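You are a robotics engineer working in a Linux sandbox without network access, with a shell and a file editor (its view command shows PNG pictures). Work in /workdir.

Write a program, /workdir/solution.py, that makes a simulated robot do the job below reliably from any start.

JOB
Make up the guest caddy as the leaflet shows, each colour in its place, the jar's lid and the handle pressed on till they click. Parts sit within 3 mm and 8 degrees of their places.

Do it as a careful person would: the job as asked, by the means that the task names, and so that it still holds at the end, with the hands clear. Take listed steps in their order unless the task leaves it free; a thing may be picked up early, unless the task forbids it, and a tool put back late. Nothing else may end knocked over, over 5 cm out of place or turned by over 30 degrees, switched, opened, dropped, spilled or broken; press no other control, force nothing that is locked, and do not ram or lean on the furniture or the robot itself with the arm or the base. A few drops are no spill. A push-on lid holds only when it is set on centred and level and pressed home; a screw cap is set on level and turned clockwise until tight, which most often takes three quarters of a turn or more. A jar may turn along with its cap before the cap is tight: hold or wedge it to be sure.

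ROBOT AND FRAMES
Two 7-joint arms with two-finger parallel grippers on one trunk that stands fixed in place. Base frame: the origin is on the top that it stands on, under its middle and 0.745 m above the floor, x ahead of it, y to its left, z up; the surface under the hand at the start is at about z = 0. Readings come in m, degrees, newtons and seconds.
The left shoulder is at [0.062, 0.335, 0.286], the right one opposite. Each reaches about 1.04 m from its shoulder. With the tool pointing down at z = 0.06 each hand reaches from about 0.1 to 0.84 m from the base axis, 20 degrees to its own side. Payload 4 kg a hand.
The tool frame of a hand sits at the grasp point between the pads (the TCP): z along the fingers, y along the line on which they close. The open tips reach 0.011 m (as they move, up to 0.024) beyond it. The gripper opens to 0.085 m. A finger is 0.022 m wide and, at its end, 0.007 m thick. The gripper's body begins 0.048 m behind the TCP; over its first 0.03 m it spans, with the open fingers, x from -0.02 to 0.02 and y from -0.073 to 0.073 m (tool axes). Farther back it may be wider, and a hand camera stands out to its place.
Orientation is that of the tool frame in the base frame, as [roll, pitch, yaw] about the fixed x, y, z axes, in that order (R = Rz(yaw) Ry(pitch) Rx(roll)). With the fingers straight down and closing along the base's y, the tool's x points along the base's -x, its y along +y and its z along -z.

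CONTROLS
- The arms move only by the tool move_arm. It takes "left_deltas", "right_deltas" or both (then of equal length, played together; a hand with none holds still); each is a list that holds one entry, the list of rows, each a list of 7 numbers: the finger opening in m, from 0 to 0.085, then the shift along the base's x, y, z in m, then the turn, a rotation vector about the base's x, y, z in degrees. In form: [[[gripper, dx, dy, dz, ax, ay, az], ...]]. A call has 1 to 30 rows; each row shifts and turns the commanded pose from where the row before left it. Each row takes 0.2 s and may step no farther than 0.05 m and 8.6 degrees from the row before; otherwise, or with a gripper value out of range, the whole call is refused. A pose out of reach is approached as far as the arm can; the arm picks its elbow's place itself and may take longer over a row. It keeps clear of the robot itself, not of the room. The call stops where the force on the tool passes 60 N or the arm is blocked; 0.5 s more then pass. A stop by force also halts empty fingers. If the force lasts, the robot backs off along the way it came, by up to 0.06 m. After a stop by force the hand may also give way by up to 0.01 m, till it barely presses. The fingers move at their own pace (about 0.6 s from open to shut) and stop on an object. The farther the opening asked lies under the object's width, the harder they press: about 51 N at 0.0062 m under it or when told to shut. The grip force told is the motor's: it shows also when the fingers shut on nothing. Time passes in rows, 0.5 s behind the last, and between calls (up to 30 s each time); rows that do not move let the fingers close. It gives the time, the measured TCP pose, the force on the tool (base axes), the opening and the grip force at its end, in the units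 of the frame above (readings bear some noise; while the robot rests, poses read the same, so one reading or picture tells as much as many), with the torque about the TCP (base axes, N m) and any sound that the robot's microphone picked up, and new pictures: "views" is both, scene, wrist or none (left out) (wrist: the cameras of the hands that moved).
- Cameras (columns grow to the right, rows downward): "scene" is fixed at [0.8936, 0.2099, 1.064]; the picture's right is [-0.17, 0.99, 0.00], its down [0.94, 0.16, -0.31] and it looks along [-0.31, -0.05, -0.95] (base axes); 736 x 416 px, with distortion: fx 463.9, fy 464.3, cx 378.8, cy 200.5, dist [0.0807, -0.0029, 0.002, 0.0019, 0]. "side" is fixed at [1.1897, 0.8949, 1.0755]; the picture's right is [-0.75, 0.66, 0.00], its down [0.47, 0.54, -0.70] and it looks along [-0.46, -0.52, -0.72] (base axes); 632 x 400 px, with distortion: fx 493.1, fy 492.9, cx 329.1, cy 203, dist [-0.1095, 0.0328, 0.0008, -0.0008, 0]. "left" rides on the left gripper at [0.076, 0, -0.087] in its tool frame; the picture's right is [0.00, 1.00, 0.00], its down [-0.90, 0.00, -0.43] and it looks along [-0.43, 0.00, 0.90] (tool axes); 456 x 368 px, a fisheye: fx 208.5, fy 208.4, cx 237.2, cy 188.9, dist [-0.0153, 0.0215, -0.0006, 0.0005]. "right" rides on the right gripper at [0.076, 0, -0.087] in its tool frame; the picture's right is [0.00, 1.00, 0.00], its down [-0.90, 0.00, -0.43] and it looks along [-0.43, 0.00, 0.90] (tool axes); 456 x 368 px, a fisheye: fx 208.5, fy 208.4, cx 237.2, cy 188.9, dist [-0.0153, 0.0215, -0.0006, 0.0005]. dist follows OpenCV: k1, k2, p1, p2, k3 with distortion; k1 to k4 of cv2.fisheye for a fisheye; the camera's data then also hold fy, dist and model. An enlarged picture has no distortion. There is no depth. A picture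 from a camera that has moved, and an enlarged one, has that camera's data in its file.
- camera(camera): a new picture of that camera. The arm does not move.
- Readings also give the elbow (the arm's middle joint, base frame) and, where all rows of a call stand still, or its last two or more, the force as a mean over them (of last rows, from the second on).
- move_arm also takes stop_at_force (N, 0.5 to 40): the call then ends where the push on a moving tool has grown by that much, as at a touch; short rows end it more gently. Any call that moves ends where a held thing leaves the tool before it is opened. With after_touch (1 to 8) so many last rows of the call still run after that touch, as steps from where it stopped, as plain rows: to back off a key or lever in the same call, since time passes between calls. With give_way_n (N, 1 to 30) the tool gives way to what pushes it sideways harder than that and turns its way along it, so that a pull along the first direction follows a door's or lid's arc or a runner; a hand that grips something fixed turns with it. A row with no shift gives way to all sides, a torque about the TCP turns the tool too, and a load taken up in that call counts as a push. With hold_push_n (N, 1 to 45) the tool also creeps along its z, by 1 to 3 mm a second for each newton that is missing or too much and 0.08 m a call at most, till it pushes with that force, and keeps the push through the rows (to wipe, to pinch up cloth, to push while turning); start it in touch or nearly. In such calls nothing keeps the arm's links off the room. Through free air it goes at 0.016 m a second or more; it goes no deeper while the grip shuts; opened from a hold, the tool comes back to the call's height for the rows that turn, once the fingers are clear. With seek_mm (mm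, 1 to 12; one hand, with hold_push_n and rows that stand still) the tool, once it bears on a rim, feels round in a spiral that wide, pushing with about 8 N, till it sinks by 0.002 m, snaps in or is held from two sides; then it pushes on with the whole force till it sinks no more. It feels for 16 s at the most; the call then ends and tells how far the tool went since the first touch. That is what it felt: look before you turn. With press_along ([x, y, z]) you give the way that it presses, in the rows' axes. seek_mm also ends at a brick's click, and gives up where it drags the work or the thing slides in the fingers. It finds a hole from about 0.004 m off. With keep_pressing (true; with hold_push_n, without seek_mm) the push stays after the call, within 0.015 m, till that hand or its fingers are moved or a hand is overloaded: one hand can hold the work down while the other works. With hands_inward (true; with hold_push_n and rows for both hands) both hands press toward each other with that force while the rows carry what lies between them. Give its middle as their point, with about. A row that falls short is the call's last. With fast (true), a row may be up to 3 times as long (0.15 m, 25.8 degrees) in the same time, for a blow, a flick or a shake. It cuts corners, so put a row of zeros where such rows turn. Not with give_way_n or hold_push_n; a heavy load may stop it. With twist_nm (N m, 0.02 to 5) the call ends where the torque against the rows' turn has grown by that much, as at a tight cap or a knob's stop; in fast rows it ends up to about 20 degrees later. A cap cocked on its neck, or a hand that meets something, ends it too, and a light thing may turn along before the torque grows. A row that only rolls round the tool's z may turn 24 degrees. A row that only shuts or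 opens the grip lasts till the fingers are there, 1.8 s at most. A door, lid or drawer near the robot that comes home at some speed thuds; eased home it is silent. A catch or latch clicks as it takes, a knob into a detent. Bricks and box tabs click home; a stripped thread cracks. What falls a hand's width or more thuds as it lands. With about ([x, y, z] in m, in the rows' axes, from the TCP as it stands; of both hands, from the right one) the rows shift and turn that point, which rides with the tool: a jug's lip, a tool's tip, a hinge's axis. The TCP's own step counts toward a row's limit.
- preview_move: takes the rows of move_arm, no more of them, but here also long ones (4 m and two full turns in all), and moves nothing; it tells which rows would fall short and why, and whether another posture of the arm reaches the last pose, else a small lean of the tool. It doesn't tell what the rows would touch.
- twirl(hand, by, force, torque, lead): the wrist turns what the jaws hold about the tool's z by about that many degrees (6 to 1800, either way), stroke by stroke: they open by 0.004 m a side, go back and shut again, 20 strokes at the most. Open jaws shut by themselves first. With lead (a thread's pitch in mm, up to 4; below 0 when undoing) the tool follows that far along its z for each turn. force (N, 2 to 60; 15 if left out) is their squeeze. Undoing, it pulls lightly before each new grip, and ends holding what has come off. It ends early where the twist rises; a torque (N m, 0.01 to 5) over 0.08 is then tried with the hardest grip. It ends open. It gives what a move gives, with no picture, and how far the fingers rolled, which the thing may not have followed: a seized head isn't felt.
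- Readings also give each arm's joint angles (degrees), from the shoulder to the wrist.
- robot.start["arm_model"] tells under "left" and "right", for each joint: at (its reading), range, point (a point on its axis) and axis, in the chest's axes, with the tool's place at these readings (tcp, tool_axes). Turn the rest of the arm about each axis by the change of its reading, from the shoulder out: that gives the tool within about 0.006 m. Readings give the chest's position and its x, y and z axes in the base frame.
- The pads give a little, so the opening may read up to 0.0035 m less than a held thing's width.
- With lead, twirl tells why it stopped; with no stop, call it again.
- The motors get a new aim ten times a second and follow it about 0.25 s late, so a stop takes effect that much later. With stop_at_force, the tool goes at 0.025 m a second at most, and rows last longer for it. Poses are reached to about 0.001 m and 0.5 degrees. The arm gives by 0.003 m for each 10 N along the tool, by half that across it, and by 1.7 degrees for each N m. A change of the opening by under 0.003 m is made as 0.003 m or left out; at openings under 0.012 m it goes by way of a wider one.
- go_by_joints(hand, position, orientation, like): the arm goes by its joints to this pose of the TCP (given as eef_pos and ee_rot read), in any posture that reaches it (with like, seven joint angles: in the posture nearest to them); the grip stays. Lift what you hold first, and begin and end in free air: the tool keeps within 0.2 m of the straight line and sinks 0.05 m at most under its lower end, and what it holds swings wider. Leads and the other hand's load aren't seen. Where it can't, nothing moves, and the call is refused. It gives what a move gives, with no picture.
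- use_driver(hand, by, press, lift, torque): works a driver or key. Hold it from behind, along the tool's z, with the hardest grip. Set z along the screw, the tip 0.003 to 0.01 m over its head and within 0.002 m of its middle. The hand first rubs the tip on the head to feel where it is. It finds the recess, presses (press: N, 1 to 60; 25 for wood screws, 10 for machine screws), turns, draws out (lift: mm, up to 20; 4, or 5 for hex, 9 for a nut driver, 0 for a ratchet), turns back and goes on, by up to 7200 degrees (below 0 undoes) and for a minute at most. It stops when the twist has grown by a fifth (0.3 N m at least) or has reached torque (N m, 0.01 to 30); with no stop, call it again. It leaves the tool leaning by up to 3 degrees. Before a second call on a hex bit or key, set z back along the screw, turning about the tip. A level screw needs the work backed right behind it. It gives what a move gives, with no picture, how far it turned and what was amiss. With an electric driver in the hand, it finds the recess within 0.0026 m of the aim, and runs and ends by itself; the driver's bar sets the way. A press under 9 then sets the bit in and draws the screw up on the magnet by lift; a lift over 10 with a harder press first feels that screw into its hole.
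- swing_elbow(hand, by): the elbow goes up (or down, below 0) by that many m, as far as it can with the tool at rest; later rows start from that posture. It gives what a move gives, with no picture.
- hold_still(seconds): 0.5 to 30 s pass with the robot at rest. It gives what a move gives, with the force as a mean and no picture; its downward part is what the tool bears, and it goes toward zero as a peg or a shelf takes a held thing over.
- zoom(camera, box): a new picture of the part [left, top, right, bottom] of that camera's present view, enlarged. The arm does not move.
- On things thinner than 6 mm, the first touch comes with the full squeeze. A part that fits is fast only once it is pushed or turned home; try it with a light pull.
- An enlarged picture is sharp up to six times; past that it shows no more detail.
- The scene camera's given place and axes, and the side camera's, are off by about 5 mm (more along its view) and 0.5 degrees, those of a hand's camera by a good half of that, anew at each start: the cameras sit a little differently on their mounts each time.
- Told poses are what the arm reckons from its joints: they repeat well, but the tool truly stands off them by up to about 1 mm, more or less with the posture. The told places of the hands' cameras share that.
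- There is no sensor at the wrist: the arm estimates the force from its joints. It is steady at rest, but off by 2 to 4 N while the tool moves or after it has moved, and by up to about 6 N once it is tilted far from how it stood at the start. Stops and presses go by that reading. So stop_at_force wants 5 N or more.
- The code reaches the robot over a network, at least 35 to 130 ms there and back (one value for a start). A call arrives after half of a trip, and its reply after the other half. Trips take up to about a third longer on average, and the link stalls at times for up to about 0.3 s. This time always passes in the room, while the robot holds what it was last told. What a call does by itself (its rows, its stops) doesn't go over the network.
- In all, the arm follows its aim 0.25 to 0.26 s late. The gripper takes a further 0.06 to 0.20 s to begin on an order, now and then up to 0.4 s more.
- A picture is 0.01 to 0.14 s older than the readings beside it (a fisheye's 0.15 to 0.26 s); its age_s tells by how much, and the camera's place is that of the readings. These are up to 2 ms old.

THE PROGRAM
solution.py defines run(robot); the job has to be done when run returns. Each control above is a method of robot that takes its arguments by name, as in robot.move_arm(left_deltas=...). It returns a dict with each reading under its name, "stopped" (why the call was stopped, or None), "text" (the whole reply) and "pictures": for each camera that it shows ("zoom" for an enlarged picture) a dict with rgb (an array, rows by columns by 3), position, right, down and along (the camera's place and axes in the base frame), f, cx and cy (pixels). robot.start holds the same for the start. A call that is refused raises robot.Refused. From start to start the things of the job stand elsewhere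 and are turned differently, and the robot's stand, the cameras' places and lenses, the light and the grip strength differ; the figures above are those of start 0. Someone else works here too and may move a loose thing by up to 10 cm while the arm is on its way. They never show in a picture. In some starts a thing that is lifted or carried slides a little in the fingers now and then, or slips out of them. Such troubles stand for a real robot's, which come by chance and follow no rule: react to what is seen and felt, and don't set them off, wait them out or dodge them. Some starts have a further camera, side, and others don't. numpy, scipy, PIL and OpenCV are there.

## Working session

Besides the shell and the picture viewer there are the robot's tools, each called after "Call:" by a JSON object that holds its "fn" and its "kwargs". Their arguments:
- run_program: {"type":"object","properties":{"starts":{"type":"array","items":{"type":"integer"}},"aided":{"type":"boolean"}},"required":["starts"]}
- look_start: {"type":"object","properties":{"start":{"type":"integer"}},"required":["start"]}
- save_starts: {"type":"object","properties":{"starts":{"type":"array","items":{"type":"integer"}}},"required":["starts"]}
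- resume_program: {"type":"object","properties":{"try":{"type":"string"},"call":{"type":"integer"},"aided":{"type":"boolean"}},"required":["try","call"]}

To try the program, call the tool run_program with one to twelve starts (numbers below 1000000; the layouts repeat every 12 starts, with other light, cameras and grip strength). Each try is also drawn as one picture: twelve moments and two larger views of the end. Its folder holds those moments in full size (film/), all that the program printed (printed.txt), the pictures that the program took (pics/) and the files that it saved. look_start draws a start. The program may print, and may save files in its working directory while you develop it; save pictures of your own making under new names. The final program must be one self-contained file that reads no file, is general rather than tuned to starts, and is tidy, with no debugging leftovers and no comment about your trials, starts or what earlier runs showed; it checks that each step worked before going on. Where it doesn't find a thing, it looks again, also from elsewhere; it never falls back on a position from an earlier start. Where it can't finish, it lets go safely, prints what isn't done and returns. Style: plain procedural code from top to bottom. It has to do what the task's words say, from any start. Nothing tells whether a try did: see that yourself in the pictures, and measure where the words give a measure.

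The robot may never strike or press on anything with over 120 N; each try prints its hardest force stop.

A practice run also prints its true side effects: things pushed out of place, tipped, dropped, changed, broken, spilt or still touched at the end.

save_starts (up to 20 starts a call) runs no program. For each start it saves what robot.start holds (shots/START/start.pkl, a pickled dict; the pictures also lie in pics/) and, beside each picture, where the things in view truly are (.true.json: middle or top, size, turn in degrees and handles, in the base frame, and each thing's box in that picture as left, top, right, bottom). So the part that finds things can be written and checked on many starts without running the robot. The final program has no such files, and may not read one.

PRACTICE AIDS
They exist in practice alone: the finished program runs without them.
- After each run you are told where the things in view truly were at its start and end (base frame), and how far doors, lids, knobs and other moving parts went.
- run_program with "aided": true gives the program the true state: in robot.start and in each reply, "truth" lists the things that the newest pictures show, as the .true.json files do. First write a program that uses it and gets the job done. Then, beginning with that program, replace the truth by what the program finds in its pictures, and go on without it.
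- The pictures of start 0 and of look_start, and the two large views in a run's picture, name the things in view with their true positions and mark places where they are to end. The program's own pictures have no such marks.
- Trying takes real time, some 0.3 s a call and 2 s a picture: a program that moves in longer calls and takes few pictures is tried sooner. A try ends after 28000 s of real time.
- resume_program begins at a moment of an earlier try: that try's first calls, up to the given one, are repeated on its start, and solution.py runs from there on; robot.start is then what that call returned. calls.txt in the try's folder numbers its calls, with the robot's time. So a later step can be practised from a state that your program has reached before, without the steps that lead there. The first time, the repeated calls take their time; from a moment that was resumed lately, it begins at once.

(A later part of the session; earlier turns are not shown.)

View /workdir/dev/a.png

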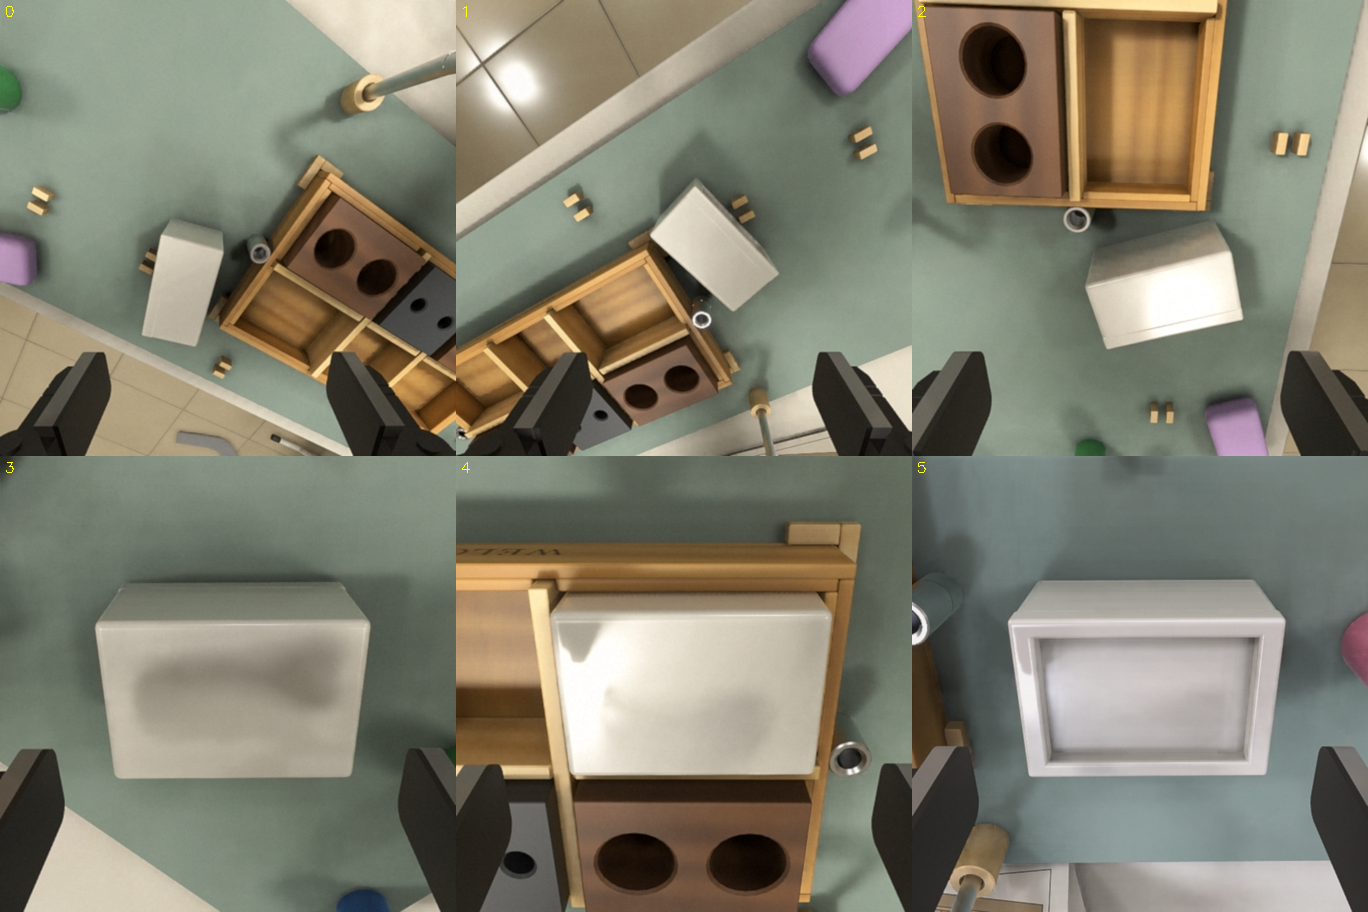

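```bash
cd /workdir; ls; wc -l src/*
```

```text
dev
pics
runs
shots
solution.py
src
start0
   294 src/10_shapes.py
   188 src/20_vision.py
   410 src/25_find.py
   332 src/30_motion.py
   330 src/40_plan.py
   187 src/45_look.py
   367 src/50_job.py
  2108 total
```

```bash
cd /workdir; cat src/10_shapes.py src/20_vision.py
```

```text
"""Makes up the guest caddy in the order of its leaflet.

Every part has a small model of its edges. The parts are found by colour, measured by fitting
the model to enlarged pictures, measured again in the hand, and lowered in under force watch.
The tray's frame has its origin on the mat under the tray's middle, x toward the front row,
y along the tray. A part's frame has its origin in the middle of its underside.
"""
from contextlib import suppress
from itertools import accumulate, product
from types import SimpleNamespace

import cv2
import numpy as np
from scipy.ndimage import map_coordinates
from scipy.optimize import least_squares
from scipy.spatial import cKDTree
from scipy.spatial.transform import Rotation

MM = 0.001
DEG = np.pi / 180
UP = np.array([0.0, 0.0, 1.0])
HANDS = ("left", "right")
SHOULDER = {"left": np.array([0.062, 0.335, 0.286]), "right": np.array([0.062, -0.335, 0.286])}
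UPPER_ARM, FOREARM, HAND_LENGTH = 0.421, 0.314, 0.307
ARM_REACH = 0.705
OPEN = 0.085
MAT_Z = 0.012
FLOOR = 6

state = SimpleNamespace()


class Stuck(Exception):
    """The job cannot go on."""


# ---------------------------------------------------------------- frames

def frame(x=0.0, y=0.0, z=0.0, yaw=0.0):
    pose = np.eye(4)
    pose[:3, :3] = Rotation.from_euler("z", yaw, degrees=True).as_matrix()
    pose[:3, 3] = x, y, z
    return pose


def twist(six):
    """The pose that shifts by six[:3] and turns by the rotation vector six[3:]."""
    pose = np.eye(4)
    pose[:3, :3] = Rotation.from_rotvec(six[3:]).as_matrix()
    pose[:3, 3] = six[:3]
    return pose


def turned(axis, degrees):
    return twist(np.r_[0, 0, 0, np.eye(3)[axis] * degrees * DEG])


def inverse(pose):
    return np.linalg.inv(pose)


def carry(pose, points):
    return np.asarray(points) @ pose[:3, :3].T + pose[:3, 3]


def raised(pose, height):
    return frame(z=height) @ pose


def backed(pose, distance):
    return pose @ frame(z=-distance)


def yaw_of(pose):
    """Heading of a pose, taken from its y axis, which is level for parts and tools alike."""
    return np.degrees(np.arctan2(-pose[0, 1], pose[1, 1]))


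def tilt_of(pose):
    return np.degrees(np.arccos(np.clip(pose[2, 2], -1, 1)))


def turn_between(start, end):
    return Rotation.from_matrix(end[:3, :3] @ start[:3, :3].T).as_rotvec(degrees=True)


def pointing_down(x, y, z, yaw):
    return frame(x, y, z, yaw) @ turned(1, 180)


# ---------------------------------------------------------------- models, in mm

def block(middle, half, edges=True):
    return ("box" if edges else "mass", np.array(middle) * MM, np.array(half) * MM)


def rod(middle, radius, half, axis=2, ends=False):
    return ("drum" if ends else "rod", np.array(middle) * MM, radius * MM, half * MM, axis)


def line(start, end):
    return ("line", np.array(start) * MM, np.array(end) * MM)


def ring(middle, radius):
    return ("ring", np.array(middle) * MM, radius * MM)


def rectangle(a, b, z):
    return [edge for s in (-1, 1) for edge in (line((s * a, -b, z), (s * a, b, z)),
                                               line((-a, s * b, z), (a, s * b, z)))]


def tray_shape():
    shape = rectangle(73, 130, 32) + rectangle(64.2, 121.1, 32) + rectangle(64.2, 121.2, FLOOR - 0.3)
    for s in (-1, 1):
        shape += [block((s * 68.6, 0, 16), (4.4, 130, 16), False),
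                  block((0, s * 125.5, 16), (73, 4.5, 16), False),
                  rod((0, s * 137.5, 18), 7.55, 12.5), ring((0, s * 137.5, 32.5), 7.55),
                  ring((0, s * 137.5, 32.5), 5.5), ring((0, s * 137.5, 30.4), 4.4)]
        for side in (-3.7, 3.7):
            shape.append(line((side, s * 121, 32), (side, s * 125, 32)))
            shape += [line((s * 64.2, y + side, 32), (s * 68.2, y + side, 32)) for y in (-33, 33)]
    return shape


def divider_shape(half_length, notches, low, high):
    shape = [block((0, 0, 17), (3, half_length, 16.8))]
    for y in [notch + side for notch in notches for side in (-3.5, 3.5)]:
        shape += [line((x, y, low), (x, y, high)) for x in (-3, 3)]
        shape += [line((-3, y, z), (3, y, z)) for z in (low, high)]
    return shape


def holder_shape(half_length, hole_y, hole_radius):
    holes = [ring((0, s * hole_y, 21.95 + end * (22.05 - depth)), hole_radius + 1.2 - depth)
             for s, end, depth in product((-1, 1), (-1, 1), (0, 1.2))]
    return [block((0, 0, 21.9), (28.75, half_length, 21.8))] + holes


def soap_shape(radius=6.5):
    core = np.array([19.8, 30.8, 10.8]) - radius
    shape = []
    for k in range(3):
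        u, v = np.eye(3)[(k + 1) % 3], np.eye(3)[(k + 2) % 3]
        shape.append(block((0, 0, 10.8), core + radius * np.eye(3)[k], False))
        shape += [rod((a * u + b * v) * core + (0, 0, 10.8), radius, core[k], k) for a in (-1, 1) for b in (-1, 1)]
    return shape


def handle_shape():
    shape = [rod((0, 0, 125.6), 8.9, 49.7, 1, True)]
    for s in (-1, 1):
        shape += [rod((0, s * 137.4, 53), 3.8, 53), rod((0, s * 85, 125.8), 3.7, 35, 1),
                  block((0, s * 130, 116), (4, 10, 10), False)]
    return shape


SHAPES = {
    "tray": tray_shape(),
    "long divider": divider_shape(124.4, (-33, 33), 17, 33.8),
    "short divider": divider_shape(67.4, (0,), 0.1, 17),
    "bottle block": holder_shape(40.85, 20.65, 14.1),
    "brush block": holder_shape(28.5, 15, 5.5),
    "dish": [block((0, 0, 22), (28.5, 40.6, 21.7))] + rectangle(23, 34.2, 43.2),
    "bottle": [rod((0, 0, 31.7), 13.6, 31.1, 2, True), rod((0, 0, 75.4), 10.9, 7.9, 2, True),
               rod((0, 0, 65), 10, 3)],
    "brush": [rod((0, 0, 48), 4.9, 48), block((0, 0, 114.7), (2.3, 4.7, 13)),
              block((6.5, 0, 116.6), (4.15, 4.15, 10.1))],
    "jar": [rod((0, 0, 25.6), 27.75, 25.4, 2, True), rod((0, 0, 54.7), 24.55, 3.8),
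            ring((0, 0, 58.5), 24.55), ring((0, 0, 58.5), 22.5)],
    "lid": [rod((0, 0, 6.6), 27.45, 6.5, 2, True), ring((0, 0, 14.9), 26), ring((0, 0, 0.1), 24.8)],
    "soap": soap_shape(),
    "carton": [block((0, 0, 35), (27.35, 19.85, 34.8))],
    "handle": handle_shape(),
}

# What holds a part where it first stands, and stays there.
STANDS = {
    "tray": [block((a * 70, b * 126, 6), (12, 14, 6)) for a in (-1, 1) for b in (-1, 1)],
    "long divider": [block((0, s * 92, 6), (9.5, 7, 6)) for s in (-1, 1)],
    "short divider": [block((0, s * 47, 6), (9.5, 7, 6)) for s in (-1, 1)],
    "brush": [rod((0, 0, 15), 11, 15)],
    "handle": [rod((0, s * 137.5, 13), 10, 13) for s in (-1, 1)],
}


# Points on the slope behind the mat that the leaflet stays behind, in the tray's frame.
LEAFLET = cKDTree([(-0.157 - 0.11 * rise, y, 0.3 * rise - MAT_Z)
                   for rise in np.linspace(0, 1, 60) for y in np.linspace(-0.3, 0.3, 75)])


def tip_of(opening):
    """How far the finger tips reach beyond the TCP: they swing on an arc."""
    return np.sqrt(0.0575 ** 2 - (0.037 - (0.0854 - opening) / 2) ** 2) - 0.033


def gripper_shape(opening):
    """Boxes round the fingers, knuckles, body, camera and wrist, in the tool's frame."""
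    pad, tip = opening / MM / 2, tip_of(opening) / MM
    spans = [(-20, 20, -65, 65, -90, -52), (-40, 40, -40, 40, -150, -63),
             (40, 100, -24, 24, -125, -72), (-48, 48, -48, 48, -320, -130)]
    for low, high, depth, x in ((0, 13, 7.5, 11), (13, 24, 11, 11), (24, 38, 17, 14), (38, 62, 32, 20)):
        inner = pad + (3 if low >= 38 else 0)
        spans += [(-x, x, *sorted((s * inner, s * (pad + depth))), tip - high, tip - low) for s in (-1, 1)]
    spans = np.array(spans, float)
    return [block((s[::2] + s[1::2]) / 2, (s[1::2] - s[::2]) / 2, False) for s in spans]


def extent(piece):
    """Middle and half sizes of the box round a solid piece of a model; None for a mere edge."""
    if piece[0] in ("box", "mass"):
        return piece[1], piece[2]
    if piece[0] in ("rod", "drum"):
        return piece[1], np.where(np.arange(3) == piece[4], piece[3], piece[2])
    return None


CORNERS = np.array([(a, b, c) for a in (-1, 1) for b in (-1, 1) for c in (-1, 1)])


def bounds(shape):
    """Middle and half sizes of the box round a whole model."""
    corners = np.vstack([e[0] + CORNERS * e[1] for e in map(extent, shape) if e])
    return (corners.max(0) + corners.min(0)) / 2, (corners.max(0) - corners.min(0)) / 2


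def middle_of(part):
    return carry(part.pose, bounds(SHAPES[part.kind])[0])


def outline(shape, eye, step):
    """Points on the edges and silhouettes of a model as seen from eye, and the edges' directions."""
    points, directions = [], []

    def add_line(start, end):
        length = np.linalg.norm(end - start)
        count = max(min(6, int(length / (0.9 * MM)) + 1), int(length / step))
        margin = min(0.2, 0.0015 / length)
        points.append(start + np.linspace(margin, 1 - margin, count)[:, None] * (end - start))
        directions.append(np.tile((end - start) / length, (count, 1)))

    def add_ring(middle, radius, k):
        u, v = np.eye(3)[(k + 1) % 3], np.eye(3)[(k + 2) % 3]
        angle = np.linspace(0, 2 * np.pi, max(16, int(2 * np.pi * radius / step)), endpoint=False)[:, None]
        points.append(middle + radius * (np.cos(angle) * u + np.sin(angle) * v))
        directions.append(np.cos(angle) * v - np.sin(angle) * u)

    for kind, first, *rest in shape:
        if kind == "line":
            add_line(first, rest[0])
        elif kind == "ring":
            add_ring(first, rest[0], 2)
        elif kind == "box":
            for k in range(3):
                for corner in CORNERS[CORNERS[:, k] < 0]:
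                    add_line(first + corner * rest[0], first + (corner + 2 * np.eye(3)[k]) * rest[0])
        elif kind in ("rod", "drum"):
            radius, half, k = rest
            axis = np.eye(3)[k]
            toward = (eye - first) * (1 - axis)
            distance = np.linalg.norm(toward)
            for s in (-1, 1):
                if kind == "drum":
                    add_ring(first + s * half * axis, radius, k)
                if distance > radius:
                    near = radius / distance
                    flank = radius * (near * toward + s * np.sqrt(1 - near ** 2) * np.cross(axis, toward)) / distance
                    add_line(first + flank - half * axis, first + flank + half * axis)
    return np.vstack(points), np.vstack(directions)


def hidden_by(shape, pose, eye, points, swell=-0.3 * MM):
    """Which of the points lie behind a model at that pose, as seen from eye."""
    back = inverse(pose)
    eye = carry(back, eye)
    rays = carry(back, points) - eye
    rays[np.abs(rays) < 1e-9] = 1e-9
    hidden = np.zeros(len(rays), bool)
    for piece in shape:
        if not extent(piece):
            continue
        middle, half = extent(piece)
        origin = eye - middle
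        a, b = (-half - swell - origin) / rays, (half + swell - origin) / rays
        enter, leave = np.minimum(a, b).max(1), np.maximum(a, b).min(1)
        if piece[0] in ("rod", "drum"):
            flat = np.arange(3) != piece[4]
            square, mixed = (rays[:, flat] ** 2).sum(1), rays[:, flat] @ origin[flat]
            root = np.sqrt(np.maximum(mixed ** 2 - square * (origin[flat] @ origin[flat] - (piece[2] + swell) ** 2), 0))
            enter, leave = np.maximum(enter, (-mixed - root) / square), np.minimum(leave, (root - mixed) / square)
        hidden |= (enter < leave) & (enter < 1) & (leave > 0)
    return hidden


# ---------------------------------------------------------------- pictures

def told_pose(picture):
    pose = np.eye(4)
    u, _, vt = np.linalg.svd(np.array([picture["right"], picture["down"], picture["along"]]).T)
    pose[:3, :3], pose[:3, 3] = u @ vt, picture["position"]
    return pose


def arm_models(hand):
    """Model and pose of an arm's two long links."""
    joints = SHOULDER[hand], np.array(state.now[hand + "_elbow"]), wrist_of(tool_pose(hand))
    for start, end in zip(joints, joints[1:]):
        pose = twist(np.r_[(start + end) / 2, Rotation.align_vectors([end - start], [UP])[0].as_rotvec()])
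        yield [rod((0, 0, 0), 55, np.linalg.norm(end - start) / MM / 2 + 50)], pose


def make_view(camera, picture):
    """A picture with its camera's corrected pose and the hands that may stand in its way."""
    rgb = np.asarray(picture["rgb"], np.float32)
    told = told_pose(picture)
    hands = [(gripper_shape(width_of(hand)), tool_pose(hand), hand) for hand in HANDS]
    hands += [(*link, None) for hand in HANDS if hand != camera for link in arm_models(hand)]
    return SimpleNamespace(camera=camera, lens=picture, told=told, pose=told @ state.mount[camera], hands=hands,
                           soft=cv2.GaussianBlur(16 * np.sqrt(rgb + 8), (0, 0), 0.8))


def project(lens, pose, points):
    """Pixels of points for a camera at that pose; far outside the picture for points behind it."""
    local = (np.asarray(points) - pose[:3, 3]) @ pose[:3, :3]
    ahead = np.maximum(local[..., 2], 1e-4)
    x, y = local[..., 0] / ahead, local[..., 1] / ahead
    square = x * x + y * y
    if lens.get("model") == "fisheye":
        radius = np.sqrt(square) + 1e-9
        angle = np.arctan(radius)
        scale = angle * np.polyval([*lens["dist"][::-1], 1], angle ** 2) / radius
        x, y = x * scale, y * scale
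    elif lens.get("model") == "radial":
        k1, k2, p1, p2, k3 = lens["dist"]
        scale = np.polyval([k3, k2, k1, 1], np.minimum(square, 2))
        x, y = (x * scale + 2 * p1 * x * y + p2 * (square + 2 * x * x),
                y * scale + p1 * (square + 2 * y * y) + 2 * p2 * x * y)
    return np.stack([lens["f"] * x + lens["cx"] - 0.5, lens.get("fy", lens["f"]) * y + lens["cy"] - 0.5], -1)


def pixels_at(view, image, points):
    """The picture's values at a two-dimensional array of points."""
    where = np.clip(project(view.lens, view.pose, points), -1e4, 1e4).astype(np.float32)
    return cv2.remap(image, where[..., 0], where[..., 1], cv2.INTER_LINEAR, borderMode=cv2.BORDER_REPLICATE)


def in_sight(view, points, cover=()):
    """Which points lie in the picture and behind neither a hand nor one of the covering models."""
    where = project(view.lens, view.pose, points)
    seen = ((where > 3) & (where < np.array(view.soft.shape[1::-1]) - 4)).all(1)
    if view.lens.get("model") == "fisheye":
        seen &= np.hypot(*(where - (view.lens["cx"], view.lens["cy"])).T) < 1.08 * view.lens["f"]
    for shape, pose, hand in view.hands:
        own = hand == view.camera
        pieces = shape[:1] + shape[4:] if own else shape
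        seen[seen] = ~hidden_by(pieces, pose, view.pose[:3, 3], points[seen], (0.5 if own else 6) * MM)
    for shape, pose in cover:
        seen[seen] = ~hidden_by(shape, pose, view.pose[:3, 3], points[seen])
    return seen


def ask(control, **arguments):
    """Calls one of the robot's controls. Keeps its readings and counts the clicks that it heard."""
    reply = getattr(state.robot, control)(**arguments)
    state.now = state.now | reply
    state.clicks += any(sound in reply["text"].partition("heard:")[2] for sound in ("snap", "click"))


def look(camera):
    ask("camera", camera=camera)
    return make_view(camera, state.now["pictures"][camera])


def look_at(camera, points):
    """An enlarged picture round the points; the whole picture if they are out of its field."""
    lens = state.robot.start["pictures"][camera]
    told = tool_pose(camera) @ state.seat[camera] if camera in HANDS else told_pose(lens)
    where = project(lens, told @ state.mount[camera], points)
    size = np.array(lens["rgb"].shape[1::-1])
    low, high = np.clip(where.min(0) - 2, 0, size), np.clip(where.max(0) + 2, 0, size)
    if (high - low).min() < 4:
        return look(camera)
    grow = np.maximum(size.max() / 6 - (high - low), 0) / 2
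    box = np.r_[np.maximum(low - grow, 0), np.minimum(high + grow, size)]
    ask("zoom", camera=camera, box=box.tolist())
    return make_view(camera, state.now["pictures"]["zoom"])


def box_round(shape, pose, margin):
    middle, half = bounds(shape)
    return carry(pose, middle + CORNERS * (half + margin))


# ---------------------------------------------------------------- fitting a model to pictures

STEPS = 41


def edge_profiles(shape, pose, views, reach, cover):
    """Edge strength across the model's visible edges, up to reach to either side of each point.

    Returns the points, the directions of search, the profiles and each point's size of a pixel.
    """
    found = []
    spacing = max(1.5 * MM, bounds(shape)[1].max() / 30)
    for view in views:
        eye = view.pose[:3, 3]
        points, along = outline(shape, carry(inverse(pose), eye), spacing)
        points, along = carry(pose, points), along @ pose[:3, :3].T
        rays = points - eye
        across = np.cross(rays, along)
        lean = np.linalg.norm(across, axis=1) / np.linalg.norm(rays, axis=1)
        keep = (lean > 0.15) & in_sight(view, points, [(shape, pose), *cover])
        if not keep.any():
            continue
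        points, along, across, lean = points[keep], along[keep], across[keep], lean[keep]
        across /= np.linalg.norm(across, axis=1)[:, None]
        shift = project(view.lens, view.pose, points + 1e-4 * across) - project(view.lens, view.pose, points)
        pixel = 1e-4 / np.linalg.norm(shift, axis=1)
        stride = np.maximum(pixel, reach / (STEPS // 2))[:, None, None] * 0.7
        grid = points[:, None] + np.linspace(-reach, reach, STEPS)[:, None] * across[:, None]
        slide = np.minimum(2.5 * pixel / lean, 1.5 * MM)[:, None, None] * along[:, None]
        change = sum(s * pixels_at(view, view.soft, grid + s * stride * across[:, None] + k * slide)
                     for s in (-1, 1) for k in (-1, 0, 1))
        found.append((points, across, np.linalg.norm(change, axis=2) / 3, pixel))
    return [np.concatenate(column) for column in zip(*found)]


def fit(shape, pose, views, doubt, axes=None, cover=()):
    """Fits a model's pose to the edges in the views.

    doubt is how far the pose may be off: three shifts (mm) and three turns (degrees), in the
    axes and about the origin of the frame axes (by default level, at the model's middle).
    Returns the pose and the share of the visible outline that lies on an edge.
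    """
    doubt = np.array(doubt) * np.repeat([MM, DEG], 3) + 1e-7
    middle, half = bounds(shape)
    axes = frame(*carry(pose, middle)) if axes is None else axes
    start, moved = inverse(axes) @ pose, np.zeros(6)
    draws = np.random.default_rng(0).uniform(-1, 1, (1500, 6))
    draws *= np.linspace(0, 1, len(draws))[:, None] ** 0.2
    spread = max(doubt[:3].max(), doubt[3:].max() * half.max())
    scales = [0.5 ** k for k in range(7) if spread * 0.5 ** k > 0.7 * MM]
    support = 0.0
    for scale in scales + [0, 0, 0]:
        reach = max(1.5 * spread * scale, 1.6 * MM)
        profiles = edge_profiles(shape, pose, views, reach, cover)
        if not profiles or len(profiles[0]) < 12:
            return pose, 0.0
        points, across, strength, pixel = profiles
        across = across @ axes[:3, :3]
        effect = np.c_[across, np.cross(carry(inverse(axes), points) - moved[:3], across)]
        level = strength / (strength + 10)
        rows = np.arange(len(points))
        if scale:
            some = rows[::1 + len(rows) // 500]
            level = cv2.GaussianBlur(level, (0, 1), 1.5)
            step = np.zeros(6)
            for share in (1, 0.5, 0.25):
                tries = step + draws * doubt * scale * share
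                index = np.rint((tries @ effect[some].T / reach + 1) * (STEPS // 2)).astype(int)
                score = level[some, np.clip(index, 0, STEPS - 1)].mean(1)
                step = tries[np.argmax(score - 0.01 * (((moved + tries) / doubt) ** 2).sum(1))]
        else:
            offsets = np.linspace(-reach, reach, STEPS)
            peaks = (strength >= np.roll(strength, 1, 1)) & (strength > np.roll(strength, -1, 1))
            peaks[:, [0, -1]] = False
            slack = np.maximum(pixel, 0.25 * MM)
            best = (peaks * level * np.exp(-0.5 * (offsets / (slack[:, None] + 0.4 * MM)) ** 2)).argmax(1)
            real = peaks[rows, best] & (strength[rows, best] > 4)
            weight, step = real * level[rows, best] / slack ** 2, np.zeros(6)
            for _ in range(4):
                miss = offsets[best] - effect @ step
                trust = weight / (1 + (miss / slack) ** 2) / 10
                normal = effect.T @ (effect * trust[:, None]) + np.diag(4 / doubt ** 2)
                step = np.linalg.solve(normal, effect.T @ (trust * offsets[best]) - 4 * moved / doubt ** 2)
            support = np.mean(real & (np.abs(miss) < slack + 0.15 * MM))
        turn = Rotation.from_rotvec(step[3:]) * Rotation.from_rotvec(moved[3:])
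        moved = np.r_[moved[:3] + step[:3], turn.as_rotvec()]
        pose = axes @ twist(moved) @ start
    return pose, support
```

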